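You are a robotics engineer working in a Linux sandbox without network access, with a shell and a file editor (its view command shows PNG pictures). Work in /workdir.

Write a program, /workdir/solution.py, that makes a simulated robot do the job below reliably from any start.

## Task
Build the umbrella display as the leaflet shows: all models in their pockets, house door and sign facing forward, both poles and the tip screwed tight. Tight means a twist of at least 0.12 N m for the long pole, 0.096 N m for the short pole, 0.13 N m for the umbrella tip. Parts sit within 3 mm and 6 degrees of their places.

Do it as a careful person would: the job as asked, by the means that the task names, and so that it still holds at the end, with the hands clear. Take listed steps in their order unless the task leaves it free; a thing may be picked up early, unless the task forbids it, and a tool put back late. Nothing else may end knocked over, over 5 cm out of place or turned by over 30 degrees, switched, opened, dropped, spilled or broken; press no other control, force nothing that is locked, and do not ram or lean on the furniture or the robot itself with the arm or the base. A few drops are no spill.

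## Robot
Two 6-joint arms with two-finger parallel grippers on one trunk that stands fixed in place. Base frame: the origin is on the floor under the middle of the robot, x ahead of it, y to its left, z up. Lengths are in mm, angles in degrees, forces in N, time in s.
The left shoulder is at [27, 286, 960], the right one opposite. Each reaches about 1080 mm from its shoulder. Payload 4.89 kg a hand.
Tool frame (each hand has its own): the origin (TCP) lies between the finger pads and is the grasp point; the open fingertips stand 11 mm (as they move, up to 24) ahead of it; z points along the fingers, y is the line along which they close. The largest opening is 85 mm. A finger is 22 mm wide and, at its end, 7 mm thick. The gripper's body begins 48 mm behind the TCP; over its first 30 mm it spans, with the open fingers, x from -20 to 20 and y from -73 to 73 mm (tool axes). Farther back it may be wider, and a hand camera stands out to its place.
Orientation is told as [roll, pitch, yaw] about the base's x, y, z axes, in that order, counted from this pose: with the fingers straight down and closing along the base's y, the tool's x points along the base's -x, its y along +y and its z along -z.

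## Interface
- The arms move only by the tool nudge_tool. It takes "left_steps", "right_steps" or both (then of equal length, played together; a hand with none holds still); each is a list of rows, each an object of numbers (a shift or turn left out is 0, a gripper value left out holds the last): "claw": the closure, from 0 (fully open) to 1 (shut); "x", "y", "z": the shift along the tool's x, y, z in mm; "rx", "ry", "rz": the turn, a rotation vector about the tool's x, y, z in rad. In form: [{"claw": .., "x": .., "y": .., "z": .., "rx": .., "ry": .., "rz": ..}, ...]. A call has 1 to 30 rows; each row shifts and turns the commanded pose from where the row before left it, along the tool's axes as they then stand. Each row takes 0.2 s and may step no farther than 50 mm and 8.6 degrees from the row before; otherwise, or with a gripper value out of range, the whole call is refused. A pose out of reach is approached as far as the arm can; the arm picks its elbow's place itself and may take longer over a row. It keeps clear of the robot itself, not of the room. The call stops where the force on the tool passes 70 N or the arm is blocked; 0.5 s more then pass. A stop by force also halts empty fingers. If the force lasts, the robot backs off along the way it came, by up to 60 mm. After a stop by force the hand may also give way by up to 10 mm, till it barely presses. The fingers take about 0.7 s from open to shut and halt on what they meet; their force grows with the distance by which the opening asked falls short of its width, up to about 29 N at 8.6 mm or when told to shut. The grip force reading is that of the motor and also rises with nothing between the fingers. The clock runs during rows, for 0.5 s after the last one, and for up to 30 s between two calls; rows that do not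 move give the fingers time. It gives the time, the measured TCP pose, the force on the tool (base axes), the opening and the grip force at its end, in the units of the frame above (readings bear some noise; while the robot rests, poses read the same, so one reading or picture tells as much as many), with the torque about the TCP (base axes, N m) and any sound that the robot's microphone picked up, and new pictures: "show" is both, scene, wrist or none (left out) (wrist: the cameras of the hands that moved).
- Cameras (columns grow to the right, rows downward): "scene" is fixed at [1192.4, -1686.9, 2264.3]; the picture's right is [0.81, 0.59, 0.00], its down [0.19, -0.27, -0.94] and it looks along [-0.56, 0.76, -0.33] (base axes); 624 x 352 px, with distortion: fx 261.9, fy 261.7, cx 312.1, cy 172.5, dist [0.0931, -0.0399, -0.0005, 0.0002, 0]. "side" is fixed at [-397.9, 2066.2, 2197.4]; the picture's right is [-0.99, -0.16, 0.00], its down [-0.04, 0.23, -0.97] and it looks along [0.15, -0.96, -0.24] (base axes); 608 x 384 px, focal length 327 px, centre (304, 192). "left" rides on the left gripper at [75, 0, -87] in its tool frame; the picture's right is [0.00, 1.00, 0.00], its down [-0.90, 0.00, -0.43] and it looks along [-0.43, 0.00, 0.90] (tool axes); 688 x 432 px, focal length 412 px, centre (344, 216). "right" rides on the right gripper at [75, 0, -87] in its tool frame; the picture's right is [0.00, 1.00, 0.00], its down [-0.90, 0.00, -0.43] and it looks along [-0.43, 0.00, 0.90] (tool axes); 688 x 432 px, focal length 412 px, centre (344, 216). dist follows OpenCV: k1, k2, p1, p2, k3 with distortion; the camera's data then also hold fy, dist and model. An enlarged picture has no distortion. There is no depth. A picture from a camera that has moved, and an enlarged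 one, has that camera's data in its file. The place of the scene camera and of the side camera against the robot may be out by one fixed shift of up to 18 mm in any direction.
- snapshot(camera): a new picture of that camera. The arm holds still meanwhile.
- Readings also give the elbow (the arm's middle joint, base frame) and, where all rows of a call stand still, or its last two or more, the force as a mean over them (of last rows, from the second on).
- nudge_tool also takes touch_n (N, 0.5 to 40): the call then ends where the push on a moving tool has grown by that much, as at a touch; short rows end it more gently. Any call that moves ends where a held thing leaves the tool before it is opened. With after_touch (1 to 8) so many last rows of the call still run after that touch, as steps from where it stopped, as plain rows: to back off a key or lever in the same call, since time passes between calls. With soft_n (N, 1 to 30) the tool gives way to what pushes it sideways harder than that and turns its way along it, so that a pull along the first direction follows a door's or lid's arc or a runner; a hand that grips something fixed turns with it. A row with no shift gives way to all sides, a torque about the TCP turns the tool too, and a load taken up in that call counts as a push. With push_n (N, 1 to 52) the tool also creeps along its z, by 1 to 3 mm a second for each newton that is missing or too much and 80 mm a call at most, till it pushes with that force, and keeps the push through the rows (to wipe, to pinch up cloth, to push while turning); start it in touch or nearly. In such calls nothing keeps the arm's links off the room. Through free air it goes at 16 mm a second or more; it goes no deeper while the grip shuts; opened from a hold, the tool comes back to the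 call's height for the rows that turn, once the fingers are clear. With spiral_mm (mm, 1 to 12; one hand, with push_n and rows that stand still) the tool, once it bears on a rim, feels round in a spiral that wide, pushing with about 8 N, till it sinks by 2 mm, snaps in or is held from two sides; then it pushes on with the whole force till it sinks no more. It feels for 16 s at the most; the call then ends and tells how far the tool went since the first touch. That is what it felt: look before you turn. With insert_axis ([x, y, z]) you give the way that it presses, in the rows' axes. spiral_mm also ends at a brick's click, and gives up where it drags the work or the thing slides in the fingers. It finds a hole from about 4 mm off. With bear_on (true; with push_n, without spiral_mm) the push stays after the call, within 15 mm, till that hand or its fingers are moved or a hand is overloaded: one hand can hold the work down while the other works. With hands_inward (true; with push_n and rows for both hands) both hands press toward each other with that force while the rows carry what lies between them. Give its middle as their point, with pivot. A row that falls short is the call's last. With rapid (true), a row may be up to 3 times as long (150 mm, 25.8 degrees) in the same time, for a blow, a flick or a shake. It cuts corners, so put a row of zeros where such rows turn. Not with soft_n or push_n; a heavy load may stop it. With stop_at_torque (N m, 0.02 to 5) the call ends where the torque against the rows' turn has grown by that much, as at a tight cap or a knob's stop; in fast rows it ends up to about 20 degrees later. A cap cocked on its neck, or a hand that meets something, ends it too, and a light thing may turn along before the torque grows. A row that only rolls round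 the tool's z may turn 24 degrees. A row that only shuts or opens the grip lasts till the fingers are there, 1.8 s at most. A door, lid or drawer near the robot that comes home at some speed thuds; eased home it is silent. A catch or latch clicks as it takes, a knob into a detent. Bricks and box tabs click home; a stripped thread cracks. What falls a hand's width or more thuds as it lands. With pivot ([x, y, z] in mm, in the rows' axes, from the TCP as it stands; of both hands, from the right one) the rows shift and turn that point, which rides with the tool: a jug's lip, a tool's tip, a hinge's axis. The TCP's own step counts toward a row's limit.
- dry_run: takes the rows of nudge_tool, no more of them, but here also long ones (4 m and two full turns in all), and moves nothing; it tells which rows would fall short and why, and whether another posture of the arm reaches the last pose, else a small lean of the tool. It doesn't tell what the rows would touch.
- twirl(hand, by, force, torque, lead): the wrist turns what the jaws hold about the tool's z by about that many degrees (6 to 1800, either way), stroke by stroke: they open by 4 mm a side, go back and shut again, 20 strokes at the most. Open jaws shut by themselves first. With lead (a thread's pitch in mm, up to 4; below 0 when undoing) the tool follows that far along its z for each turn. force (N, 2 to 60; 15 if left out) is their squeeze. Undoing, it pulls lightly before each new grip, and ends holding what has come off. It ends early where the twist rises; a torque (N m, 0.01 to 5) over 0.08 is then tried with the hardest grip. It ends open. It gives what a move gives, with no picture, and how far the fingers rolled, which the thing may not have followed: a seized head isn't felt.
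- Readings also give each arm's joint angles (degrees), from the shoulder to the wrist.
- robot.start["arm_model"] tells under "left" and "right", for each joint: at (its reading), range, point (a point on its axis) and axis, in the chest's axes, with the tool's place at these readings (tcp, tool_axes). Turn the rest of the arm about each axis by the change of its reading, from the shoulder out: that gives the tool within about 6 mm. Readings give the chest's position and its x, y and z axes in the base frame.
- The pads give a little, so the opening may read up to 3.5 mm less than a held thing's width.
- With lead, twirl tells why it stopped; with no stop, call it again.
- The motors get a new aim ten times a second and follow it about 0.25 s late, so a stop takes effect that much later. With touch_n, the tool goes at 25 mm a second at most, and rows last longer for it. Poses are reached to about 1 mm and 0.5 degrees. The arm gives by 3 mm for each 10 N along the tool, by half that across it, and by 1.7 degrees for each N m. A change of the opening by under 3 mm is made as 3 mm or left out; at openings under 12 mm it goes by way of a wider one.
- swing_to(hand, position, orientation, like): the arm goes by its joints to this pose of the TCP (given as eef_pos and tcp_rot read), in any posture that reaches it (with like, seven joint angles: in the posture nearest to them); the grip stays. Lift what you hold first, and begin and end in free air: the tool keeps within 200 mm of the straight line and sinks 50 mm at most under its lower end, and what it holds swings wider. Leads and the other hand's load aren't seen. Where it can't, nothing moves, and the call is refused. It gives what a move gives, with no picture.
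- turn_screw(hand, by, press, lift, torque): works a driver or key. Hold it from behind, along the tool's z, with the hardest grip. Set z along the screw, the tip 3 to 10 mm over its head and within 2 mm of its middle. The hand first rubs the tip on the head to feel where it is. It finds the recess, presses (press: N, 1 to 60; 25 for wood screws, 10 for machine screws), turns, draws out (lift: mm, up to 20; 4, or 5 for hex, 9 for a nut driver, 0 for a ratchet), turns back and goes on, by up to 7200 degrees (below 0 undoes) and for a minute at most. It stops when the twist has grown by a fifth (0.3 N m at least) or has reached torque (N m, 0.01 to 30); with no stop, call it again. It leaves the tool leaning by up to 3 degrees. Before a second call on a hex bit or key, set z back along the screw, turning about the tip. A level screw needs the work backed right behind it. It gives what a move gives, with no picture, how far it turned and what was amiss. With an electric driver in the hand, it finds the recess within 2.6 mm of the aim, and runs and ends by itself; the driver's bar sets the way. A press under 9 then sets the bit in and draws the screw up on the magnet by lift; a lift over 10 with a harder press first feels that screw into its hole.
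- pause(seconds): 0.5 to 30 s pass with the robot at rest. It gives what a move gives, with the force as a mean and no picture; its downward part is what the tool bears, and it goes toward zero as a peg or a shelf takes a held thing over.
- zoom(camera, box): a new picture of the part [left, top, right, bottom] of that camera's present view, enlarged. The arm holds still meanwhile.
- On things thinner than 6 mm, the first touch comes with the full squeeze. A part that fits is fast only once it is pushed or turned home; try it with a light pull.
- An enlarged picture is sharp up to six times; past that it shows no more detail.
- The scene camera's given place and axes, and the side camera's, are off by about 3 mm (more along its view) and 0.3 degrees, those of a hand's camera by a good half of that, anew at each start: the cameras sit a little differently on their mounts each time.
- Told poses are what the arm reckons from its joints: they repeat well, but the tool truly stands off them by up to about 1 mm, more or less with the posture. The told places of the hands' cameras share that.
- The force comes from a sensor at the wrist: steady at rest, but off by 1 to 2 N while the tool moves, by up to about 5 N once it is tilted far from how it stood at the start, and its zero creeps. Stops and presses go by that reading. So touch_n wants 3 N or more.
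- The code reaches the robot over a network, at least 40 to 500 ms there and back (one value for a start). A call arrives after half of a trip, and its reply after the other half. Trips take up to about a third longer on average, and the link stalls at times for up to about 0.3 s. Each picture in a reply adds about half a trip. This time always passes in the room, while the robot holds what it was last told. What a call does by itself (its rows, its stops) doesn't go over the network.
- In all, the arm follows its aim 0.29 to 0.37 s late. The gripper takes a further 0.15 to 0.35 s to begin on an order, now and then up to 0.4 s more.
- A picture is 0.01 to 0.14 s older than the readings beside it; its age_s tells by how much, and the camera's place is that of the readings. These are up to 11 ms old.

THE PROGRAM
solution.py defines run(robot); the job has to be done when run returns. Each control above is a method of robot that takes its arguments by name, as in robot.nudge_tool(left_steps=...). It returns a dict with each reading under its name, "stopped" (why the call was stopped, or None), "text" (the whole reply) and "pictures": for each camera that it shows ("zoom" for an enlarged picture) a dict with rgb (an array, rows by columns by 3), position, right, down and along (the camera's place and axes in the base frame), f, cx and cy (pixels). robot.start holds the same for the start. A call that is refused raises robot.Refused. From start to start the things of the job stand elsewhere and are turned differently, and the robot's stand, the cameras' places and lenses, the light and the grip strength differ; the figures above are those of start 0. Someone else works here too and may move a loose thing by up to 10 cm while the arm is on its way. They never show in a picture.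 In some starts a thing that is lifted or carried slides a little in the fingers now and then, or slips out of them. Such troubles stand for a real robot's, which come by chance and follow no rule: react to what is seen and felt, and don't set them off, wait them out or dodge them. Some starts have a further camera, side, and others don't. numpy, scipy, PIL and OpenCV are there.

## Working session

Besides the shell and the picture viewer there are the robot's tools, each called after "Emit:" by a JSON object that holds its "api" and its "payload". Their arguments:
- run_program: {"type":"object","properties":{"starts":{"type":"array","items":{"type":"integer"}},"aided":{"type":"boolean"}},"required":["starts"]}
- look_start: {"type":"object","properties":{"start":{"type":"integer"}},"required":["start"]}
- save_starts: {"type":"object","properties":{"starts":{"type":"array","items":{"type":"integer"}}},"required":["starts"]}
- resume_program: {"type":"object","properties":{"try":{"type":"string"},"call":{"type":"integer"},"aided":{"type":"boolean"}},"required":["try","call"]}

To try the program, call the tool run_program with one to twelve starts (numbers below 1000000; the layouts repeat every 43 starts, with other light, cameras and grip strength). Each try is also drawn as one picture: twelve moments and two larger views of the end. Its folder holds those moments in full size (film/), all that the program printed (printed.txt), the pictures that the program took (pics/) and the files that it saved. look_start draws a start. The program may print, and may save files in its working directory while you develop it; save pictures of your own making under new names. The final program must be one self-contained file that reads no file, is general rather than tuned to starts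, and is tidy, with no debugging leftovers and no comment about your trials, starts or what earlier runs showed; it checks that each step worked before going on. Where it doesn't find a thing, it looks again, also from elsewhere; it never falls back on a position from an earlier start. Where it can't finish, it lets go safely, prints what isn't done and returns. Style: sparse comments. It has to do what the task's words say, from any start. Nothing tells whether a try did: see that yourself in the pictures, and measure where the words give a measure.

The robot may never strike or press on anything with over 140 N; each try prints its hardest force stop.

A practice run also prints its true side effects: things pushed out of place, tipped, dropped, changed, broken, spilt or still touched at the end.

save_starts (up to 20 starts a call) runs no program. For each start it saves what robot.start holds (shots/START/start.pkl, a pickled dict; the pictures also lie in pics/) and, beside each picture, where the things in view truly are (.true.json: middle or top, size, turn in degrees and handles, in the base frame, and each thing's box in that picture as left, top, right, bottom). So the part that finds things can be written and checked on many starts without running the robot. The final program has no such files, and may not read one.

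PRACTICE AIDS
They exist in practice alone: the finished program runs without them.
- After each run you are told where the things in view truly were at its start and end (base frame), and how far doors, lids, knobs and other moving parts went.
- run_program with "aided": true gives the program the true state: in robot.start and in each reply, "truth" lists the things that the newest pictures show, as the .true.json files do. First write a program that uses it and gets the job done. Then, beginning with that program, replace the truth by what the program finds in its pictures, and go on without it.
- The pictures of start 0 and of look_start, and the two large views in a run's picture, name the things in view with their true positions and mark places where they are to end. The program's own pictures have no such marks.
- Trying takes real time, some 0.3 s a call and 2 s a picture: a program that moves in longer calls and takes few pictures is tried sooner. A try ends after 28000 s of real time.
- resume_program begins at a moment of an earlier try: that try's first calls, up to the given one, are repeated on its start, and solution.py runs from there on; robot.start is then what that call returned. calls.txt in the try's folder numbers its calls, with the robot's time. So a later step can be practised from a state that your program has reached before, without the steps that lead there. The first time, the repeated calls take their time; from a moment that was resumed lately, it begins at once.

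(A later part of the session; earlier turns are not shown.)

```bash
cd /workdir; for s in 112 117 62 63; do echo "# $s"; sed -n '/INSTALLED tip/,$p' runs/032_start$s/log.txt | cut -c1-220; done
```

```text
# 112
[480] INSTALLED tip cpu 233
[495]   GRIPPED 25.5 92.40000000000002 [0.8 1.6 0.4]
[496]     stopped: stopped in row 3 (left hand): the torque grew by the amount asked; the commanded pose is now the measured one [740.4, 5.6, 921.1] [0.5, 0.5, 0.5]
[496]   TURN stopped in row 3 (left hand): the torque grew by the amount asked; the commanded pose is now the measured one [0.05, 0.04, 0.07] [-0.5, 0.0, -87.4]
[498] SQUARE True est spin -4.3 [('y base', -90.0), ('g pole', -175.0), ('t pole', -103.0), ('canopy', -94.0), ('la tip', 24.0)]
[505] REVIEW [('y base', -90.0), ('g pole', -175.0), ('t pole', -103.0), ('canopy', -94.0), ('la tip', 24.0)]
[505] == house
[505] INSTALLED house cpu 240
[505] == boat
[505] INSTALLED boat cpu 240
[505] == sign
[505] INSTALLED sign cpu 240
[505] == car
[505] INSTALLED car cpu 240
The display is built.
# 117
[434] INSTALLED tip cpu 264
[440] SQUARE True est spin -1.1 [('y base', -90.0), ('g pole', -128.0), ('t pole', -130.0), ('canopy', 89.0), ('la tip', 152.0)]
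[446] REVIEW [('y base', -90.0), ('g pole', -128.0), ('t pole', -130.0), ('canopy', 89.0), ('la tip', 152.0)]
[446] == house
[446] INSTALLED house cpu 270
[446] == boat
[446] INSTALLED boat cpu 270
[446] == sign
[446] INSTALLED sign cpu 270
[446] == car
[446] INSTALLED car cpu 270
The display is built.
# 62
[458] INSTALLED tip cpu 187
[464] SQUARE True est spin -1.8 [('y base', -135.0), ('g pole', 161.0), ('t pole', 161.0), ('canopy', 43.0), ('la tip', 170.0)]
[470] REVIEW [('y base', -135.0), ('g pole', 161.0), ('t pole', 161.0), ('canopy', 43.0), ('la tip', 170.0)]
[470] == house
[470] INSTALLED house cpu 194
[470] == boat
[470] INSTALLED boat cpu 194
[470] == sign
[470] INSTALLED sign cpu 194
[470] == car
[470] INSTALLED car cpu 194
The display is built.
# 63
[514] INSTALLED tip cpu 209
[520] SQUARE True est spin -0.4 [('y base', -90.0), ('g pole', 175.0), ('t pole', -102.0), ('canopy', -90.0), ('la tip', 124.0)]
[526] REVIEW [('y base', -90.0), ('g pole', 175.0), ('t pole', -102.0), ('canopy', -90.0), ('la tip', 124.0)]
[526] == house
[526] INSTALLED house cpu 215
[526] == boat
[526] INSTALLED boat cpu 215
[526] == sign
[526] INSTALLED sign cpu 215
[526] == car
[526] INSTALLED car cpu 215
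The display is built.
```

```bash
cd /workdir; ls; cat build.sh; wc -l src/*.py; cat src/f_job.py
```

```text
__pycache__
brief.sh
build.sh
dev
mont.py
pics
runs
shots
show.sh
solution.py
src
src_022
src_025
src_027
src_031
start0
tab.py
#!/bin/bash
# build.sh [dev files...]
cd /workdir
cat src/a_head.py src/b_shapes.py src/b_things.py src/c_vision.py src/c_world.py src/d_arm.py src/e_plan.py src/f_job.py "$@" > solution.py
python -m py_compile solution.py
   96 src/a_head.py
  123 src/b_shapes.py
  138 src/b_things.py
  214 src/c_vision.py
  228 src/c_world.py
  127 src/d_arm.py
  172 src/e_plan.py
  761 src/f_job.py
 1859 total


# ---------------------------------------------------------------- the job

LENS = np.array([75.0, 0, -87])
TIGHT = 0.16  # N m, above what any of the threads needs
LOOSE = 0.05  # N m, too little to undo one
ATTEMPTS = 16
SHADE = 135  # mm round the stud in which the canopy keeps the hand from the table
PECKS = [(0, 0), (1.3, 0), (-1.3, 0), (0.6, 1.2), (-0.6, -1.2), (-0.6, 1.2), (0.6, -1.2),
         (2.6, 0), (-2.6, 0), (0, 2.3), (0, -2.3), (4, 0), (-4, 0)]  # mm along and across the line of sight


class Job:
    def __init__(self, robot):
        self.robot = robot
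        self.arms = self.left, self.right = Arm(robot, 'left'), Arm(robot, 'right')
        self.base, self.board = make_base(), make_board()
        self.models, self.umbrella = make_models(), make_umbrella()
        self.parts = self.models + self.umbrella
        self.base.fixed = True
        self.leaflet, self.neighbour = make_surroundings()
        self.kit = [self.base, self.board, *self.parts]
        self.things = [*self.kit, self.leaflet, self.neighbour]
        self.clutter = np.zeros(MAP_SIZE, bool)
        self.table_top = self.current = self.seen_from_above = None
        self.rooms, self.misses = {}, 0

    def scene(self, *without):
        loads = [(arm.load.model, arm.at @ arm.hold) for arm in self.arms if arm.load and arm.load not in without]
        return [(t.model, t.pose) for t in self.things if t.pose is not None and t not in without] + loads

    def room(self, *without):
        placed = [t for t in self.things if t.pose is not None and t not in without]
        key = tuple((t.name, t.pose.round(2).tobytes()) for t in placed)
        if key not in self.rooms:
            self.rooms = {key: Room([(t.model, t.pose) for t in placed], self.clutter)}
        return self.rooms[key]

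    # ---- moving

    def travel(self, arm, goal):
        way = route(arm, self.room(), goal)
        if way is None:
            raise Trouble('no clear way for the %s hand' % arm.hand)
        stopped = arm.follow(way)
        if stopped:
            raise Trouble(stopped)

    def park(self, arm):
        home = shift(400, 620 * arm.side, 1100) @ turn('z', 25 * arm.side) @ DOWN
        if gap(arm.at, home) > 10:
            self.travel(arm, home)

    def go(self, arm, goal):
        self.park(self.right if arm is self.left else self.left)
        self.travel(arm, goal)

    def rise(self, arm, height=HOVER):
        reachable = [h for h in (height, height * 0.7, height * 0.4) if arm.joints(shift(z=h) @ arm.aim, 4) is not None]
        stopped = arm.line(shift(z=max(reachable, default=20)) @ arm.aim, 10)
        if stopped not in (None, FELL_SHORT):
            raise Trouble(stopped)

    def let_go(self, arm):
        part = arm.load
        part.pose, arm.load = arm.at @ arm.hold, None
        arm.grip(arm.grip_width + 6)
        self.rise(arm)

    # ---- looking

    def snap(self, arm):
        return View(self.robot.snapshot(camera=arm.hand)['pictures'][arm.hand], arm)

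    def look(self, arm, part=None):
        """A new view; things other than the part that it shows to have moved are found again."""
        view = self.snap(arm)
        self.track_base(view)
        for thing in [self.board, *self.parts]:
            if thing is part or thing.fixed or thing.pose is None:
                continue
            others = self.scene(thing)
            score, shown = agreement([view], thing.model, thing.pose, others)
            if shown > 0.6 and score < 0.15:
                score, T = search(thing, [view], others, self.hints(thing))
                if score > GOOD + 0.1:
                    thing.pose = T
        return view

    def hints(self, thing):
        poses = [] if thing.pose is None else [thing.pose]
        if thing is self.current:
            poses += self.seats(thing)[:1]
        if thing.pegged and self.board.pose is not None:
            poses += [self.board.pose @ shift(x, 0, 10) for x in (-PEG_STEP, 0, PEG_STEP)]
        return poses

    def stack(self):
        return [self.base] + [part for part in self.umbrella if part.fixed]

    def move_base(self, T):
        move = T @ inv(self.base.pose)
        for thing in self.things:
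            if thing.fixed:
                thing.pose = twist(untwist(move @ thing.pose))

    def level_base(self, T):
        self.move_base(shift(*T[:2, 3], TABLE) @ turn('z', heading(T)))

    def fit_base(self, views, reaches=(4, 2, 1, 0.6), arm=None):
        """Fits the base and the stack on its stud to the views; returns how well each view bears that out."""
        stack = self.stack()
        self.level_base(self.base.pose)
        spread = (5, 5, 0.3, 0.1, 0.1, 3) if arm else (4, 4, 0.7, 0.2, 0.2, 3)
        own = [(t.model, t.pose) for t in stack]
        self.move_base(align(views, own, self.scene(*stack), self.base.pose, spread, reaches, arm) @ self.base.pose)
        seen = [[agreement([view], t.model, t.pose, self.scene(t)) for t in stack if t.wide] for view in views]
        return [max((score for score, shown in row if shown > 0.2), default=None) for row in seen]

    def track_base(self, view):
        """Follows the base, which stands loose, as far as the view shows it."""
        before = self.base.pose
        score, = self.fit_base([view])
        if score is not None and score < 0.3:
            found, T = search(self.base, [view], self.scene(*[t for t in self.things if t.fixed]))
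            if found > 0.3:
                self.level_base(T)
                score, = self.fit_base([view])
        if score is None or score < 0.3:
            self.move_base(before)
        if score is not None and score < 0.15:
            raise BaseLost('the base is not where it was')

    def sweep(self, round_):
        """Views of the whole work top; later rounds look from other sides."""
        views = []
        stations = (320, 480, 640, 800) if round_ == 0 else (780, 620, 460)
        for x, (arm, y) in product(stations, ((self.left, 280), (self.right, -110))):
            yaw = (0, 100, -100)[round_ % 3]
            self.travel(arm, shift(x, y + 60 * arm.side * (round_ > 0), 1080) @ turn('z', yaw) @ DOWN)
            views.append(self.snap(arm))
        return views

    def calibrate(self, arm):
        """Finds how the camera truly sits on the hand, from views all round the base."""
        for _ in range(3):
            options = list(vantages(arm, self.room(), self.base.pose[:3, 3] + (0, 0, BASE_TOP), 180, (0, 15, 30, 45)))
            views = []
            for T in sorted(diverse(options, 6), key=lambda T: arm.joints(T)[5]):
                self.go(arm, T)
                views.append(self.snap(arm))
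            before = arm.lens_fix
            scores = [s or 0 for s in self.fit_base(views, (8, 4, 2, 1, 0.6, 0.6), arm)]
            if len(scores) > 2 and min(scores) > 0.12 and np.median(scores) > 0.35:
                arm.calibrated, self.seen_from_above = True, self.base.pose
                return views
            arm.lens_fix = before
            self.find_base()
        raise Trouble('the camera could not be calibrated')

    def find_base(self):
        others = self.scene(*[t for t in self.things if t.fixed])
        views = []
        for round_ in range(3):
            views += self.sweep(round_)
            for arm in self.arms:
                if arm.table_colour is None:
                    arm.table_colour = np.median([v.rgb[:300:4, ::4] for v in views if v.arm is arm], axis=(0, 1, 2))
            score, T = search(self.base, views, others)
            if score > 0.25:
                if self.base.pose is None:
                    self.base.pose = T
                self.level_base(T)
                return views
        raise Trouble('the base was not found')

    def survey(self):
        views = self.find_base()
        own = [(self.base.model, self.base.pose)]
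        for arm in self.arms:
            its_views = [v for v in views if v.arm is arm]
            align(its_views, own, [], self.base.pose, (1, 1, 0.1, 0.1, 0.1, 0.3), (8, 4, 2, 1), arm)
        self.leaflet.pose = find_leaflet(views, self.base.pose, self.scene())
        self.neighbour.pose = self.base.pose
        for thing in sorted([self.board, *self.parts], key=lambda t: -t.model.radius):
            self.find(thing, views, 0.3)
        self.clutter, self.rooms = find_clutter(views, self.scene()), {}
        corners = np.vstack([apply(t.pose, t.model.corners) for t in self.kit if t.pose is not None])
        self.table_top = cv2.convexHull((corners[:, 1::-1] - MAP_ORIGIN[::-1]).astype(np.int32))
        self.calibrate(self.left)

    def find(self, thing, views, least):
        """Searches the views for the thing, upright first; its pose is taken over if it scores more than least."""
        others, hints = self.scene(thing), self.hints(thing)

        def loosened(score, T):
            if T is None:
                return score, T
            free, U = refine(thing, T, views, others, LEANING)
            return (free, U) if free > score + (angle(T, U) / 100 - 0.02 if len(views) == 2 else 0.1) else (score, T)

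        score, T = loosened(*search(thing, views, others, hints))
        if len(thing.rests) > 1 and (score < 0.65 or T[2, 2] < 0.95 or thing.model.radius < 20):
            score, T = best_of((score, T), loosened(*search(thing, views, others, hints, thing.rests)))
        if score < 0.65 and thing is self.current:
            propped = loosened(*search(thing, views, others, (), thing.props, LEANING))
            score, T = propped if propped[0] > score + 0.1 else (score, T)
        if score > 0 and thing.torque and T[2, 2] < 0.85:
            score, T = best_of((score, T), loosened(*refine(thing, thing.flipped(T), views, others)))
        if score > least:
            thing.pose = T
        return score

    def view_of(self, part, stand_off, earlier):
        """Takes a view of the part from the best side that the earlier views have not used."""
        centre = apply(part.pose, part.model.centre)
        targets = apply(part.pose, part.skin[::max(len(part.skin) // 50, 1)])
        others, options = self.scene(part), []
        for arm in self.arms:
            for lean, T in vantages(arm, self.room(), centre, stand_off):
                eye = apply(T, LENS)
                distances = norm(targets - eye)
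                hidden = (cast(eye, (targets - eye) / distances[:, None], others)[0] < distances - 1).mean()
                cost = lean / 15 + 6 * hidden + angle(T, arm.at) / 200 + gap(T, arm.at) / 600 + 1.5 * (arm.side < 0)
                cost += sum(max(0, 3 - norm(eye - v.lens[:3, 3]) / 50) for v in earlier)
                if part.two_faced:
                    cost -= 6 * min(abs((centre - eye) @ part.pose[:3, Y]) / norm(centre - eye), 0.55)
                options.append((cost, arm, T))
        if not options:
            if stand_off > 350:
                raise Trouble('no camera gets a view of the %s' % part.name)
            return self.view_of(part, stand_off + 50, earlier)
        _, arm, T = min(options, key=lambda o: o[0])
        self.go(arm, T)
        if arm.width < 80:
            arm.grip(85)
        return self.look(arm, part)

    def overview(self):
        """Views of the display from three sides."""
        views = []
        for _ in range(3):
            views.append(self.view_of(self.base, 200, views))
        return views

    def inspect(self, part):
        """Looks till two near views agree on the part's pose, wherever it has got to."""
        near = 75 + part.model.radius * 0.8
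        for round_ in range(4):
            views, seen, misses = [], [], 0
            while part.pose is not None and len(views) < 8 and misses < 4:
                stand_off, before = 260 if misses == 2 else near, part.pose
                views.append(self.view_of(part, stand_off, views[-3:]))
                pair = [*seen[-1:], views[-1]]
                if seen and self.find(part, pair, GOOD) > GOOD and self.sure(part, pair):
                    return pair
                if self.find(part, views[-1:], 0.35) <= 0.35:
                    misses += 1
                elif gap(before, part.pose) > 60 or stand_off > near:
                    seen, misses = [], 0
                else:
                    seen.append(views[-1])
            part.pose = None
            if round_ < 3:
                self.find(part, self.sweep(round_), 0.3)
        raise Stuck('the %s was not found' % part.name)

    def sure(self, part, views):
        others = self.scene(part)
        if min(agreement([view], part.model, part.pose, others)[0] for view in views) < 0.33:
            return False
        if part.torque and part.pose[2, 2] < 0.85:
            ends = [refine(part, T, views, others)[0] for T in (part.pose, part.flipped(part.pose))]
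            return ends[0] > ends[1] + 0.03
        return not part.two_faced or facing(part, part.pose, views, others) > 35

    def fit_hold(self, arm, view, move, spread, reaches):
        """Agreement and hold that fit the view, from the present hold moved about the pads; z is up."""
        part, across = arm.load, view.tool[:3, Y]
        ahead = np.cross(across, UP) / norm(np.cross(across, UP))
        pads = apply(view.tool, (0, 0, fingertip(arm.width) - 8))
        frame = pose(pads, np.column_stack([ahead, across, np.cross(ahead, across)]))
        others, start = self.scene(part), frame @ move @ inv(frame) @ view.tool @ arm.hold
        T = align([view], [(part.model, start)], others, frame, spread, reaches) @ start
        if not part.period:
            T = T @ turn('z', -heading(inv(start) @ T))
        return agreement([view], part.model, T, others)[0], inv(view.tool) @ T

    def check_hold(self, arm):
        """Measures the load anew: sideways always, as the fingers have play, else if it has slid.
        Returns the new view, or None if the load is not to be made out in it."""
        part, view = arm.load, self.look(arm)
        if abs(arm.width - arm.grip_width) > 3:
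            raise Trouble('the %s has slipped from its grip' % part.name)

        def best(moves, spread, reaches):
            trials = [self.fit_hold(arm, view, move, spread, reaches) for move in moves]
            return max(trials, key=lambda t: t[0] - gap(t[1], arm.hold) / 100 - angle(t[1], arm.hold) / 100)

        still = stayed(arm.hold_view, view, part.model, arm.hold) > 0.6
        before = agreement([view], part.model, view.tool @ arm.hold, self.scene(part))[0]
< truncated lines 336-462 >
...e, views, self.scene(part), (3, 3, 0.4, 0.5, 0.5, 4))
        if score < 0.3 or gap(T, part.pose) > 6:
            raise Trouble('the %s has moved' % part.name)
        move = T @ inv(part.pose)
        centre = apply(part.pose, part.model.centre)
        part.pose = T
        return pose(apply(move, centre)) @ turn('z', heading(move)) @ pose(-centre) @ pick

    def take(self, part, plan):
        arm, pick, part.pose = plan.arm, plan.pick, plan.lying
        ideal = inv(pick) @ part.pose
        top = apply(part.pose, part.model.corners)[:, 2].max()
        height = max(top + 8 - (pick @ shift(z=fingertip(plan.grip.width)))[2, 3], 30)
        arm.grip(plan.opening)
        self.go(arm, shift(z=min(height, HOVER)) @ pick)
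        pick = self.follow_up(part, pick, [self.look(arm, part)])
        arm.toward(shift(z=arm.at[2, 3] - pick[2, 3]) @ pick, 5)
        if arm.toward(pick, 4, touch_n=6):
            if arm.at[2, 3] - pick[2, 3] > 2:
                raise Trouble('the fingers met something on the way to the %s' % part.name)
            pick = shift(z=arm.at[2, 3] + 1 - pick[2, 3]) @ pick
        view = self.look(arm, part)
        better = self.follow_up(part, pick, [view])
        arm.settle(shift(*(better - pick)[:2, 3]) @ pick)
        arm.grip(0)
        if not -4.5 < arm.width - plan.grip.width < 3:
            arm.grip(plan.opening)
            raise Trouble('the fingers did not shut on the %s as they should' % part.name)
        slip = untwist(inv(arm.at) @ levelled(part, part.pose) @ inv(ideal)) * (1, 0, 1, 0, 1, 0)
        arm.load, arm.hold, arm.grip_width, part.pose = part, twist(slip) @ ideal, arm.width, None
        arm.lay, arm.hold_view = pose(rot=plan.lying[:3, :3]), self.snap(arm)
        arm.hold = self.fit_hold(arm, arm.hold_view, np.eye(4), (1, 0.8, 0.12, 0.2, 0.3, 1), (2.5, 1.5, 0.8, 0.6))[1]
        self.rise(arm, 30)

    def lower(self, arm, depth, force=4, step=1.2):
        """Lowers the hand by that much or to a touch; returns whether it touched."""
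        return arm.line(shift(z=-depth) @ arm.aim, step, touch_n=force)

    def ease(self, arm, free):
        """Gives way to what pushes on the hand, but for a light bearing."""
        for _ in range(4):
            push = arm.force - free
            push[2] = max(push[2] - 2, 0)
            if norm(push) < 2:
                return
            arm.line(pose(push * (0.17, 0.17, 0.22)) @ arm.aim, 1)

    def is_caught(self, arm, free):
        """Whether the load is held from both sides, as by a stud in its bore."""
        middle, pushes = arm.aim, []
        for side in (1, -1):
            arm.line(middle @ shift(y=2 * side), 1, rest=3)
            pushes.append((free - arm.force) @ middle[:3, Y] * side)
        arm.line(middle, 1)
        return min(pushes) > 1 and sum(pushes) > 3.5

    def bring(self, arm, goals, height):
        """Brings the load over the best of the goals and measures it there; returns that goal's index."""
        part = arm.load
        for _ in range(3):
            roll = arm.joints(arm.aim, 4)
            options = goals()
            goal = placing(arm, self.room(), part, arm.hold, arm.grip_width, options, 0 if roll is None else roll[5])[1]
            if goal is None:
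                raise Trouble('the %s can not be set down as it is held' % part.name)
            index = next(i for i, G in enumerate(options) if G is goal)
            over = shift(z=height) @ goal @ inv(arm.hold)
            self.go(arm, self.beside(arm, over) if part.wide and height > 40 else over)
            self.check_hold(arm)
            now = shift(z=height) @ goals()[index] @ inv(arm.hold)
            if gap(now, over) < 5 and angle(now, over) < 3:
                if gap(arm.at, now) > 20:
                    self.travel(arm, now)
                return index
        raise Trouble('the %s keeps moving' % part.name)

    def beside(self, arm, T):
        """A pose near T from which the camera sees the base past a wide load."""
        options = [T @ shift(y=side) for side in (150, -150)]
        options = [U for U in options if arm.joints(U) is not None and route(arm, self.room(), U)
                   and self.room().above(apply(U @ arm.hold, arm.load.skin), 25, 10)]
        return min(options, key=lambda U: gap(U, arm.at), default=T)

    def set_down(self, arm, goals):
        goal = goals[self.bring(arm, lambda: goals, 25)]
        free = arm.force
        if not arm.toward(shift(z=5) @ goal @ inv(arm.hold), 4, touch_n=5):
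            self.lower(arm, 12)
        self.ease(arm, free)
        self.let_go(arm)

    def insert(self, arm, part):
        """Sets the load into its place, feeling along the line of sight, where one camera is least sure."""
        index = self.bring(arm, lambda: self.seats(part), part.entry + 22)

        def over(height):
            return shift(z=height) @ self.seats(part)[index] @ inv(arm.hold)

        arm.toward(over(part.entry + 20), 5)
        sight = (apply(over(0), arm.hold[:3, 3]) - apply(over(0), LENS)) * (1, 1, 0)
        sight /= norm(sight)
        for along, across in PECKS:
            aside = pose(sight * along + np.cross(UP, sight) * across)
            if arm.toward(aside @ over(part.entry + 7), 3, touch_n=5):
                raise Trouble('the %s met something above its place' % part.name)
            view = self.check_hold(arm)
            if view is None:
                raise Trouble('the %s is not seen in the hand' % part.name)
            arm.settle(aside @ self.seat_shift(view, sight) @ over(part.entry + 3), arm.hold[:3, 3])
            free = arm.force
            if self.sink(arm, part, lambda: arm.at[2, 3] - over(0)[2, 3], free):
                self.ease(arm, free)
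                if part.stacked and part.period:
                    self.true_up(arm, self.seats(part)[index])
                self.let_go(arm)
                return
            arm.line(shift(z=over(part.entry + 6)[2, 3] - arm.at[2, 3]) @ arm.aim, 3)
        raise Trouble('the %s does not go in' % part.name)

    def sink(self, arm, part, short, free):
        """Lowers the load from just above its place; returns whether it went in."""
        if part.torque:
            self.lower(arm, short() + 5, 3, 0.5)
            self.ease(arm, free)
            return self.is_caught(arm, free)
        self.lower(arm, short() + 6)
        if short() > 2:
            self.lower(arm, short() + 4, 9)
            self.ease(arm, free)
        if 2 < short() < part.entry - 4:
            arm.press(8, 2)
            self.ease(arm, free)
        return short() < 2 or part.entry - short() > 7

    def true_up(self, arm, goal):
        """Turns the load about its stud to face as the goal does."""
        self.check_hold(arm)
        T = arm.at @ arm.hold
        error = heading(inv(T) @ goal)
        if abs(error) > 1.2:
            arm.toward(T @ turn('z', error) @ inv(arm.hold))

    def grip_in_place(self, part):
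        """Takes hold of a part that stands on the stud, from straight above; returns the arm."""
        grip, room = part.grips[0], self.room(part)
        above = max(self.offset(part, part.pose)[1], 0) - THREAD_RUN * bool(part.torque)
        reach = shift(z=above + grip.point[2] - grip.depths[0] + fingertip(grip.width)) @ DOWN
        for arm in self.arms:
            goal = placing(arm, room, part, inv(reach), grip.width + 6, self.seats(part))[1]
            if goal is not None:
                break
        else:
            raise Trouble('no hand reaches over the %s' % part.name)
        spot = inv(self.base.pose) @ goal @ reach
        arm.grip(grip.width + 14)
        self.go(arm, shift(z=HOVER) @ goal @ reach)
        self.look(arm, part)
        arm.toward(shift(z=HOVER - 2) @ self.base.pose @ spot, 5)
        if arm.toward(self.base.pose @ spot, 4, touch_n=5):
            raise Trouble('the fingers met something beside the %s' % part.name)
        arm.settle(self.base.pose @ spot)
        arm.grip(0)
        if abs(arm.width - grip.width) > 4:
            arm.grip(grip.width + 14)
            raise Trouble('the fingers did not find the %s' % part.name)
        return arm

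    def screw(self, part):
        arm = self.grip_in_place(part)
        for _ in range(2):
            reply = arm.read(self.robot.twirl(hand=arm.hand, by=1020, force=15, torque=part.torque, lead=PITCH))
            arm.aim = arm.at.copy()
            why = reply['stopped'] or ''
            reached = re.search(r'about ([\d.]+) N m', why)
            part.tight = 'torque asked for' in why or bool(reached and float(reached[1]) >= TIGHT)
            if why:
                break
        part.pose = self.base.pose @ part.seat
        arm.grip(part.grips[0].width + 14)
        self.rise(arm)

    def recover(self):
        """Gets the hands free and clear after a trouble."""
        for arm in self.arms:
            arm.resync()
            if arm.load and arm.width < arm.grip_width - 8:
                part, arm.load = arm.load, None
                part.pose = arm.at @ arm.hold
                if gap(part.pose, self.seats(part)[0]) > 15:
                    part.pose = shift(*part.pose[:2, 3], support(part.pose[:3, 3], self.scene(part)))
            if arm.at[2, 3] < 1000:
                self.rise(arm)
            if arm.load:
                arm.grip_width = arm.width
                self.put_down(arm)

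    def put_down(self, arm):
        """Lays the load on free table in any way that its hold allows."""
        part = arm.load
        goals = self.stopovers(part, part.rests + [part.on_table(arm.lay)], 2)
        for lift in (0, 4, 10, 20):
            raised = [shift(z=lift) @ goal for goal in goals]
            if placing(arm, self.room(), part, arm.hold, arm.grip_width, raised)[1] is not None:
                break
        self.set_down(arm, raised)

    def advance(self, part):
        """Looks at the part and takes the next step that it needs; returns whether it needed none."""
        views = self.inspect(part)
        if self.is_home(part) and (part.tight or not part.torque):
            self.fit_base(views)
            part.fixed, self.seen_from_above = True, self.base.pose
            if part.stacked:
                seat = self.base.pose @ part.seat
                part.pose = seat @ turn('z', heading(inv(seat) @ part.pose))
        elif self.is_on_thread(part):
            self.screw(part)
        else:
            self.transfer(part, *self.choose(part))
        return part.fixed

    def withdraw(self, part):
        """Looks at the part and moves it away from the stud; returns whether it was away already."""
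        self.inspect(part)
        if not self.is_shaded(part):
            return True
        self.transfer(part, self.plan_stopover(part), False)
        return False

    def square_up(self, part):
        """Turns a part back that the poles have dragged round; returns whether there is no more to be done."""
        part.fixed = False
        views = self.overview()
        self.fit_base(views)
        score, T = refine(part, part.pose, views, self.scene(part))
        seat = self.base.pose @ part.seat
        spin = heading(inv(seat) @ T) if score > GOOD else heading(inv(seat) @ part.pose)
        part.pose, part.fixed = seat @ turn('z', spin), True
        error = 90 - (spin + 90) % 180
        if abs(error) < 3 or score < GOOD:
            return True
        arm = self.grip_in_place(part)
        way = [arm.aim @ turn('z', -error * k / 8) for k in range(1, 9)]
        clamped = arm.follow(way, stop_at_torque=LOOSE)
        arm.grip(part.grips[0].width + 14)
        self.rise(arm)
        return bool(clamped)

    def persist(self, step, part):
        """Repeats the step, recovering from troubles, till it is done; returns whether it is."""
        self.current, trouble, patience, done = part, None, ATTEMPTS, False
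        while patience > 0 and not done:
            patience -= 1
            try:
                if trouble:
                    self.recover()
                if isinstance(trouble, BaseLost):
                    self.find_base()
                trouble = None
                done = step(part)
            except (Trouble, self.robot.Refused) as why:
                print('%s: %s' % (part.name, why))
                trouble = why
                patience -= 4 * isinstance(why, Stuck)
        if trouble:
            self.recover()
        return done

    def install(self, part):
        return part.fixed or self.persist(self.advance, part)

    def review(self, parts):
        """A part that is not seen in its place no longer counts as done."""
        views = self.overview()
        for part in parts:
            if part.fixed:
                others = self.scene(part)
                score, shown = agreement(views, part.model, part.pose, others)
                better, T = refine(part, part.pose, views, others)
                beside, _, _, spin = self.offset(part, T)
                in_place = beside < 3 and min(spin, 180 - spin) < 6 if better > GOOD else score > 0.2
                part.fixed = in_place or shown < 0.5

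    def crown(self, canopy, tip):
        """Puts on the canopy and the tip; the canopy comes off again if the tip has got under it."""
        for round_ in range(2):
            if self.is_shaded(tip):
                self.persist(self.withdraw, tip)
            if not self.install(canopy) or self.install(tip):
                return
            if round_ == 0 and self.is_shaded(tip) and tip.pose[2, 3] < canopy.pose[2, 3]:
                canopy.fixed = False
                self.persist(self.withdraw, canopy)

    def build(self):
        """The leaflet's steps in order; the models are checked before the canopy covers them, and at the end."""
        self.survey()
        *stem, canopy, tip = self.umbrella
        for round_ in range(2):
            for part in self.models + stem:
                if not self.install(part) and part.stacked:
                    return
            if round_ == 0:
                self.review(self.models)
        self.crown(canopy, tip)
        if tip.fixed:
            self.persist(self.square_up, canopy)
        standing = [part for part in self.models if part.fixed]
        self.review(self.parts)
        for part in standing:
            self.install(part)

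    def empty_hands(self):
        for arm in self.arms:
            if arm.load:
                arm.resync()
                self.lower(arm, 300, step=5)
                self.let_go(arm)

    def retire(self):
        for arm in self.arms:
            self.park(arm)


def run(robot):
    job = Job(robot)
    for step in (job.build, job.recover, job.empty_hands, job.retire):
        try:
            step()
        except Exception as why:
            print('Stopped:', why)
    missing = [part.name for part in job.parts if not part.fixed]
    print('Not done: ' + ', '.join(missing) if missing else 'The display is built.')
```

```bash
cd /workdir; cat src/a_head.py src/b_things.py; cat dev/x_sq.py; cat dev/debug.py; cat brief.sh show.sh
```

```text
"""Builds the umbrella display. The left hand assembles; the right hand fetches what lies out of its reach."""
import math
import re
from collections import namedtuple
from functools import cached_property, lru_cache
from itertools import product, takewhile

import cv2
import numpy as np
from numpy.lib.stride_tricks import sliding_window_view
from scipy.spatial import ConvexHull
from scipy.spatial.transform import Rotation

UP = np.array([0.0, 0.0, 1.0])
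TABLE = 740.0


class Trouble(Exception):
    """A step did not work and has to be tried afresh."""


class BaseLost(Trouble):
    pass


class Stuck(Trouble):
    """Trying afresh is unlikely to help."""


# ---------------------------------------------------------------- poses

def pose(p=(0, 0, 0), rot=None):
    T = np.eye(4)
    T[:3, 3] = p
    if rot is not None:
        T[:3, :3] = rot
    return T


def shift(x=0.0, y=0.0, z=0.0):
    return pose((x, y, z))


def turn(axis, degrees):
    c, s = math.cos(math.radians(degrees)), math.sin(math.radians(degrees))
    i, j = {'x': (1, 2), 'y': (2, 0), 'z': (0, 1)}[axis]
    T = np.eye(4)
    T[i, i], T[i, j], T[j, i], T[j, j] = c, -s, s, c
    return T


def twist(v):
    return pose(v[:3], Rotation.from_rotvec(v[3:]).as_matrix())


def untwist(T):
    return np.r_[T[:3, 3], Rotation.from_matrix(T[:3, :3]).as_rotvec()]


def inv(T):
    return pose(-T[:3, :3].T @ T[:3, 3], T[:3, :3].T)


def apply(T, points):
    return np.asarray(points, float) @ T[:3, :3].T + T[:3, 3]


def norm(v):
    return np.linalg.norm(v, axis=-1)


def angle(A, B):
    return math.degrees(math.acos(np.clip(((A[:3, :3] * B[:3, :3]).sum() - 1) / 2, -1, 1)))


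def gap(A, B):
    return float(norm(A[:3, 3] - B[:3, 3]))


def heading(T):
    return math.degrees(math.atan2(T[1, 0], T[0, 0]))


def lean_of(T):
    """Degrees between the z axis of T and the upright line."""
    return math.degrees(math.acos(min(abs(T[2, 2]), 1)))


def between(A, B, step, swing=7.5):
    """Poses on the straight way from A (left out) to B."""
    v = untwist(inv(A) @ B)
    n = max(1, math.ceil(max(norm(v[:3]) / step, math.degrees(norm(v[3:])) / swing)))
    return [A @ twist(v * i / n) for i in range(1, n + 1)]


DOWN = turn('y', 180)


# ---------------------------------------------------------------- the kit

Grip = namedtuple('Grip', 'axis point width depths cost', defaults=[0])  # axis None: round about z
X, Y, Z = range(3)
BASE_TOP, POCKET_FLOOR, STUD_Y, PEG_STEP, PITCH, THREAD_RUN = 20, 15, 20, 52, 1.25, 5


class Thing:
    """key: the paint by which it is sought. seat: its place on the base. period: the turn about z after which it
    looks the same (0: round). entry: how far it sinks into its pocket or over its stud. falls: other ways it can lie.
    torque: the twist to ask for on its thread. lead: degrees by which a later step drags it round.
    two_faced: only its paint tells front from back. pegged: it comes standing on the pole board."""

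    def __init__(self, name, key, solids, seat=None, period=360, entry=0, grips=(), falls=(), torque=0, lead=0,
                 two_faced=False, pegged=False):
        self.name, self.key, self.model = name, PAINT_NAMES.index(key), Model(*solids)
        self.seat, self.period, self.entry, self.grips = seat, period, entry, grips
        self.torque, self.lead, self.two_faced, self.pegged = torque, lead, two_faced, pegged
        self.paints = sorted({s.paint for s in solids})
        self.stacked = seat is not None and seat[2, 3] >= BASE_TOP
        self.wide = self.model.radius > 80
        self.rests = [np.eye(4)] + [self.on_table(R) for R in falls]
        # A squat thing that is let go in one of these tilted poses drops upright.
        squat = abs(solids[0].corners[:, :2]).max(0).min() > 0.8 * self.model.centre[2]
        self.rocks = [self.on_table(turn(axis, a)) for axis in 'xy' for a in (28, -28) if squat and falls]
        # Propped up by its neighbours, it may lie at any tilt.
        self.props = [shift(z=lift) @ self.on_table(turn('y', tilt) @ turn('z', spin))
                      for lift, tilt in product((0,) if period else (0, 25), range(0, 181, 20))
                      for spin in np.linspace(0, period, 1 + int(period / 22 * math.sin(math.radians(tilt))), False)]
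        self.anchor = max((s for s in solids if s.paint == self.key), key=lambda s: s.radius).centre
        self.skin = np.vstack([s.skin(8) for s in solids])
        self.pose, self.fixed, self.tight = None, False, False

    def on_table(self, R):
        return shift(z=-apply(R, self.model.corners)[:, 2].min()) @ R

    def flipped(self, T):
        """T with the thing's ends changed round."""
        return T @ pose(self.anchor) @ turn('x', 180) @ pose(-self.anchor)

    def headings(self, T, step):
        period = self.period if abs(T[2, 2]) > 0.99 else 360
        return range(0, period or 1, step)


def pocket(x, y):
    return box('teal', x, y, (19.9, 20.03))


def bore(radius, foot, top, sides=16):
    return lathe('black', [(radius, foot), (radius, top)], sides)


def either_way(axis, degrees):
    return [turn(axis, degrees), turn(axis, -degrees)]


def pole_grips(height, depth, length):
    return [Grip(None, (0, 0, height), 16, (depth, 5, 2, 0)),
            Grip(None, (0, 0, 0.6 * height), 16, (5, 2, 0), 4), Grip(None, (0, 0, 9), 16, (5, 2, 0), 6),
            Grip(Z, (0, 0, length / 2), length, (4, 2), 9)]


def make_base():
    return Thing('base', 'green', [
        box('teal', 100, 85, (0, 19.95)), box('green', (-100, 28.3), (-6.9, 85), (19.9, 20)),
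        box('sky', (28.3, 100), (-6.9, 85), (19.9, 20)), box('grey', 100, (-47.6, -6.9), (19.9, 20)),
        pocket((-77, -31.1), (11, 52.7)), pocket((37.3, 67.2), (-0.1, 67.6)), pocket(36.9, (-42.1, -9.6)),
        pocket(55.6, (-77.1, -62)), stud(BASE_TOP, 39.2, (0, STUD_Y))])


def make_board():
    pegs = [lathe('wood', [(3.6, 10), (3.6, 19)], 12, (x, 0)) for x in (-PEG_STEP, 0, PEG_STEP)]
    return Thing('pole board', 'wood', [box('wood', 75, 24.8, (0, 10)), *pegs], period=180)


def make_models():
    house = [box('green', 22.1, 20.1, (1.2, 8)), box('white', 18, 15, (8, 32.1)),
             mirrored('red', Y, [(-19.9, 17, 32.1), (19.9, 17, 32.1), (0, 17, 46.9)]),
             box('teal', 4.1, (-15.3, -14), (8, 23.9)),
             *[box('sky', x, (-15.3, -14), (17.5, 26)) for x in ((7.5, 14.6), (-14.6, -7.5))]]
    hull = [(x, y, z) for x, y in ((0, -30.4), (11.8, -5.6), (10.6, 27.9)) for z in (8, 19.3)]
    boat = [box('sky', 14, 33.1, (1.1, 8)), mirrored('orange', X, hull),
            box('white', 7.6, (-3.7, 15.9), (19.3, 30)), box('black', 7.9, (-4, 8), (23.6, 27.6))]
    sign = [box('teal', 55.3, 7.1, (1.1, 40)), box('white', 53.5, (-7.2, -6), (7.4, 38.4))]
    body = [(x, 12.7, z) for x, z in ((-34, 11.3), (33.8, 11.3), (-34, 21.3), (33.8, 18.9), (15.7, 22))]
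    car = [box('grey', 36.2, 15.1, (1.2, 8)), mirrored('blue', Y, body),
           mirrored('blue', Y, [(-24.3, 12.1, 20), (15.5, 12.1, 20), (-17.2, 11.6, 30.9), (6.1, 11.6, 30.9)]),
           mirrored('black', Y, [(12.8, 10, 23.3), (7.6, 10, 29.3), (5, 10, 26)]),
           mirrored('black', Y, [(-22.3, 10, 23.3), (-18.4, 10, 29.3), (-16, 10, 26)])]
    return [
        Thing('house', 'red', house, shift(-54, 31.9, POCKET_FLOOR), entry=5, two_faced=True,
              grips=[Grip(Y, (0, 0, 36), 34, (12, 7)), Grip(X, (0, 0, 32), 40, (12, 7), 2)],
              falls=either_way('y', 95) + either_way('x', 97) + either_way('y', 143)),
        Thing('boat', 'orange', boat, shift(52.3, 33.8, POCKET_FLOOR), entry=5,
              grips=[Grip(X, (0, 6, 26), 16, (4, 1)), Grip(X, (0, 2, 16), 23.5, (5, 2), 1),
                     Grip(Y, (0, 0, 6), 66, (3, 0), 6)],
              falls=either_way('y', 104) + [turn('x', 180)]),
        Thing('sign', 'teal', sign, shift(0, -69.7, POCKET_FLOOR), entry=5, two_faced=True,
              grips=[Grip(Y, (0, 0, 28), 14, (12, 7)), Grip(Y, (25, 0, 25), 14, (10,), 3),
                     Grip(Y, (-25, 0, 25), 14, (10,), 3), Grip(Z, (0, 0, 20), 40, (4, 0), 6)],
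              falls=either_way('x', 90) + either_way('y', 90) + [turn('x', 180)]),
        Thing('car', 'blue', car, shift(0, -25.9, POCKET_FLOOR), entry=5,
              grips=[Grip(Y, (-1, 0, 18), 26, (7, 3)), Grip(X, (0, 0, 6), 72, (3, 0), 6)],
              falls=either_way('x', 99) + [turn('x', 180)])]


def make_umbrella():
    ring = [lathe('brass', [(15.1, 0), (15.1, 10)], 32), bore(4.5, 9, 10.03), bore(4.5, -0.03, 1)]
    long_pole = [lathe('teal', [(8, 0), (8, 70)]), stud(70, 79), bore(4, -0.03, 1, 12)]
    short_pole = [lathe('white', [(8.1, 0), (8.1, 50)]), stud(50, 77), bore(4, -0.03, 1, 12)]
    dome = [(82.9, 1), (65.2, 21.2), (40.4, 36.6), (13.3, 42.2)]
    panels = [lathe('white', [(r, z + 0.2) for r, z in dome], 8, span=(a, a + 45)) for a in (45, 225)]
    canopy = [lathe('teal', dome, 8), *panels, lathe('teal', [(13, 39), (13, 57)]), bore(4.4, 50, 57.03)]
    tip = [lathe('brass', [(8.8, 0), (8.8, 12.1), (3.9, 18.1)]), lathe('brass', [(3.9, 18.1), (2.9, 30)], 16),
           bore(4, -0.03, 1, 12)]
    rolled = [turn('y', 90)]
    return [
        Thing('foot ring', 'brass', ring, shift(0, STUD_Y, BASE_TOP), period=0, entry=19, falls=rolled,
              grips=[Grip(None, (0, 0, 5), 30, (2.5, 0))]),
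        Thing('long pole', 'teal', long_pole, shift(0, STUD_Y, 30), period=0, entry=4, falls=rolled, torque=0.22,
              grips=pole_grips(58, 12, 79), pegged=True),
        Thing('short pole', 'white', short_pole, shift(0, STUD_Y, 100), period=0, entry=4, falls=rolled, torque=0.21,
              grips=pole_grips(41, 10, 77), pegged=True),
        Thing('canopy', 'teal', canopy, shift(0, STUD_Y, 111.2), period=180, entry=27, lead=2.5,
              grips=[Grip(None, (0, 0, 51), 26, (5.5, 2))]),
        Thing('tip', 'brass', tip, shift(0, STUD_Y, 168), period=0, entry=4, falls=rolled, torque=0.18,
              grips=[Grip(None, (0, 0, 7), 17.6, (4.5, 2, 0, -2.5)), Grip(None, (0, 0, 29), 8, (4,), 9),
                     Grip(Z, (0, 0, 15), 30, (4, 2), 9)])]


def make_surroundings():
    """The room that the leaning leaflet takes, from its front edge back, and the next station, from the base."""
    leaflet = mirrored('white', X, [(225, -1.5, 0), (225, 122, 270), (225, 150, 270), (225, 200, 0)])
    station = [box('white', (-800, -455), y, (0, height)) for y, height in (((-330, 150), 75), ((150, 400), 280))]
    return Thing('leaflet', 'white', [leaflet]), Thing('next station', 'white', station)


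def _yaws(): return [(n[-6:], _D['truth'][n]['yaw']) for n in ('display base', 'long pole', 'short pole', 'umbrella canopy', 'umbrella tip') if n in _D['truth']]
_wrap(Job, 'square_up', lambda j, r, p: _p('SQUARE', r, 'est spin %.1f' % heading(inv(j.base.pose @ p.seat) @ p.pose), _yaws()))
_wrap(Job, 'review', lambda j, r, p: _p('REVIEW', _yaws()))
_nudge = Arm.nudge
def _nudge2(self, rows, **o):
    r = _nudge(self, rows, **o)
    if 'stop_at_torque' in o or _D.get('nxt'): _p('  TURN', r['stopped'], r[self.hand + '_wrist_torque'], r[self.hand + '_tcp_rot'])
    return r
Arm.nudge = _nudge2
_wrap(Job, 'grip_in_place', lambda j, r, p: p.wide and _p('  GRIPPED', r.width, heading(r.at), r.force))


# ================= DEBUG (dev builds only)
import time as _time, pickle as _pickle, os as _os
np.set_printoptions(precision=2, suppress=True, linewidth=200)
_D = dict(n=0, truth={}, job=None, clock=0, calls=0)
_NAME = {'base': 'display base', 'house': 'display house', 'boat': 'display boat', 'sign': 'display sign', 'car': 'display car', 'canopy': 'umbrella canopy', 'tip': 'umbrella tip'}
_print = print
def print(*a):
    if str(a[0]).startswith('Stopped'): import traceback; a = (*a, traceback.format_exc())
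    if _D.get('replay') or str(a[0]).startswith(('Not done', 'The display', 'Stopped')): _print(*a)
    if not _D.get('replay'):
        with open('log.txt', 'a') as f: _print(*a, file=f)
def _p(*a): print('[%3d]' % _D['calls'], *a)
def _tw(T): return np.r_[T[:3, 3], np.degrees(untwist(T)[3:])].round(2)
def _err(t):
    x = _D['truth'].get(_NAME.get(t.name, t.name))
    if not x or t.pose is None: return ''
    return 'err %s yaw %.0f tilt %.0f/%s' % ((apply(t.pose, t.model.centre) - x['centre']).round(1), (heading(t.pose) - x['yaw'] + t.period / 2) % t.period - t.period / 2 if t.period else 0, lean_of(t.pose), x['tilt'])
def _rec(k, kw, out):
    if _D.get('replay'): return
    o = dict(out); o['pictures'] = {c: {a: b for a, b in p.items() if a != 'rgb'} for c, p in out.get('pictures', {}).items()}
    with open('replies.pkl', 'ab') as f: _pickle.dump((k, kw, o), f)
class _Robot:
    def __init__(s, r): s.r = r; s.start = r.start; s.Refused = r.Refused
    def __getattr__(s, k):
        def f(**kw):
            out = getattr(s.r, k)(**kw); _D['calls'] += 1; _D['clock'] = out.get('clock', _D['clock'])
            for t in out.get('truth', []): _D['truth'][t['name']] = t
            _rec(k, kw, out)
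            if k == 'twirl' or 'push_n' in kw: _p('   ', k, {a: b for a, b in kw.items() if 'steps' not in a and a != 'insert_axis'}, 'TIGHT' if 'torque asked' in out['text'] else '', [(a, out[a]) for a in out if 'rolled' in a or 'went' in a], out.get('left_eef_pos'))
            elif out.get('stopped') and 'as much as was asked' not in out['stopped']: _p('    stopped:', out['stopped'][:150], out.get('left_eef_pos'), out.get('left_wrist_force'))
            for a in out:
                if 'sound' in a or 'heard' in a: _p('    sound', out[a])
            return out
        return f
def _wrap(cls, name, after=None, before=None):
    f = getattr(cls, name)
    def g(self, *a, **k):
        if before: before(self, *a, **k)
        r = f(self, *a, **k)
        if after: after(self, r, *a, **k)
        return r
    setattr(cls, name, g)
def _overlay(job, view, *a):
    _D['job'] = job; _D['view'] = view
    im = view.rgb[:, :, ::-1].copy(); sc = job.scene()
    for i, own in enumerate(sc):
        if own[0] in (job.leaflet.model, job.neighbour.model): continue
        p = outline(view, [own], sc[:i] + sc[i + 1:])[0]
        if len(p): im[view.index(view.project(p))] = (255, 0, 255)
    cv2.imwrite('o%03d.jpg' % _D['calls'], im[::-1, ::-1])
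_wrap(Job, 'look', lambda j, v, *a: _overlay(j, v))
_wrap(Job, 'survey', lambda j, r: _p('survey', [(t.name, _err(t) if t.pose is not None else None) for t in j.kit if t.pose is None or norm(apply(t.pose, t.model.centre) - _D['truth'].get(_NAME.get(t.name, t.name), dict(centre=apply(t.pose, t.model.centre)))['centre']) > 8]))
_wrap(Job, 'calibrate', lambda j, r, arm: _p('calibrated', arm.hand, _tw(arm.lens_fix), _tw(j.base.pose)))
_wrap(Job, 'find', lambda j, r, t, v, least: j.table_top is not None and _p('  find%d' % len(v), '%.2f' % r, v[-1].arm.hand[0], None if t.pose is None else t.pose[:3, 3].round(1), 'off', None if t.pose is None else np.round(j.offset(t, t.pose), 1), _err(t)))
_wrap(Job, 'take', lambda j, r, p, pl, *a: _p('  took', p.name, 'width', pl.arm.width), lambda j, p, pl, *a: _p('  plan', p.name, pl.arm.hand, 'cost %.1f' % pl.cost, 'grip', pl.grip.axis, pl.grip.width, 'open', pl.opening, 'lean %.0f/%.0f' % (lean_of(pl.pick), lean_of(pl.goal @ inv(pl.lying) @ pl.pick)), 'goal', pl.goal[:3, 3]))
def _hold(j, r, arm):
    v = _D['view']; _overlay(j, v); x = _D['truth'].get(_NAME.get(arm.load.name, arm.load.name))
    err = apply(inv(v.tool), [apply(v.tool @ arm.hold, arm.load.model.centre), x['centre']]) if x else np.zeros((2, 3))
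    _p('  hold', 'stayed %.2f' % stayed(_D['ref'], v, arm.load.model, _D['hold']), 'same %.1f' % (arm.hold - _D['hold'])[1, 3] if arm.hold_view is _D['ref'] else _tw(arm.hold @ inv(_D['hold']))[3:].round(1).tolist() + [round(gap(arm.hold, _D['hold']), 1)], 'q %.2f' % agreement([v], arm.load.model, v.tool @ arm.hold, j.scene(arm.load))[0], 'est-true', (err[0] - err[1]).round(1), 'tilt %.0f/%s' % (lean_of(v.tool @ arm.hold), x and x['tilt']), 'off', _tw(inv(j.base.pose @ arm.load.seat) @ arm.at @ arm.hold)[:3].round(1))
    _D['holds'].append((_D['refcall'] if _D['ref'] is _D.get('ref0') else _D['refcall'], _D['calls'], arm.load.name, _D['hold'], arm.hold, [(t.name, t.pose) for t in j.things if t.pose is not None]))
    if arm.hold_view is not _D['ref']: _D['refcall'] = _D['calls']
    if not _D.get('replay'): _pickle.dump(_D['holds'], open('holds.pkl', 'wb'))
_D['holds'] = []
_wrap(Job, 'check_hold', _hold, lambda j, arm: _D.update(hold=arm.hold, ref=arm.hold_view))
_wrap(Job, 'fit_hold', lambda j, r, arm, view, *a: view is arm.hold_view and _D.update(refcall=_D['calls']))
_wrap(Job, 'install', lambda j, r, p: _p('INSTALLED' if r else 'FAILED', p.name, 'cpu %.0f' % _time.process_time()), lambda j, p: _p('==', p.name))
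_wrap(Job, 'drag', None, lambda j, p: _p('  DRAG', p.name))
_wrap(Job, 'sink', lambda j, r, arm, part, short, free: _p('  sink', 'in' if r else 'MISS', '%.1f' % short()))
_run = run
def run(robot):
    for t in robot.start.get('truth', []): _D['truth'][t['name']] = t
    _rec('start', {}, robot.start)
    _run(_Robot(robot))
#!/bin/bash
# only the unusual lines of runs
for r in "$@"; do echo "#### $r"; ./show.sh $r | grep -v 'sink in\|find[12] 0.[5-9].* l \|hold stayed \(0.[6-9]\|1\).* same\|took\|INSTALLED\| short -\| short [01]\.\|review\|== \|calibrated left\|survey \[\]\|twirl\|wiggle \[[2-9].* [2-9]\|plan .* left cost [01]\.\|short 9.[0-9]\|short 1[89]\|spiral_mm.*-1[08]\.\|display is built' | cut -c1-150; done
#!/bin/bash
f=$1/log.txt; [ -f $f ] || f=$1/printed.txt
grep -v 'changed by as much' $f | sed -e 's/  */ /g' -e 's/\[ /[/g' -e 's/ \]/]/g' -e 's/ [0-9]*s\]/]/' -e "s/'hand': //; s/'force': 15, //; s/, 'lead': 1.25//; s/the \(left\|right\) tool went since the first touch/went/; s/nudge_tool {'push_n': 8, /{/" | cut -c1-200
```

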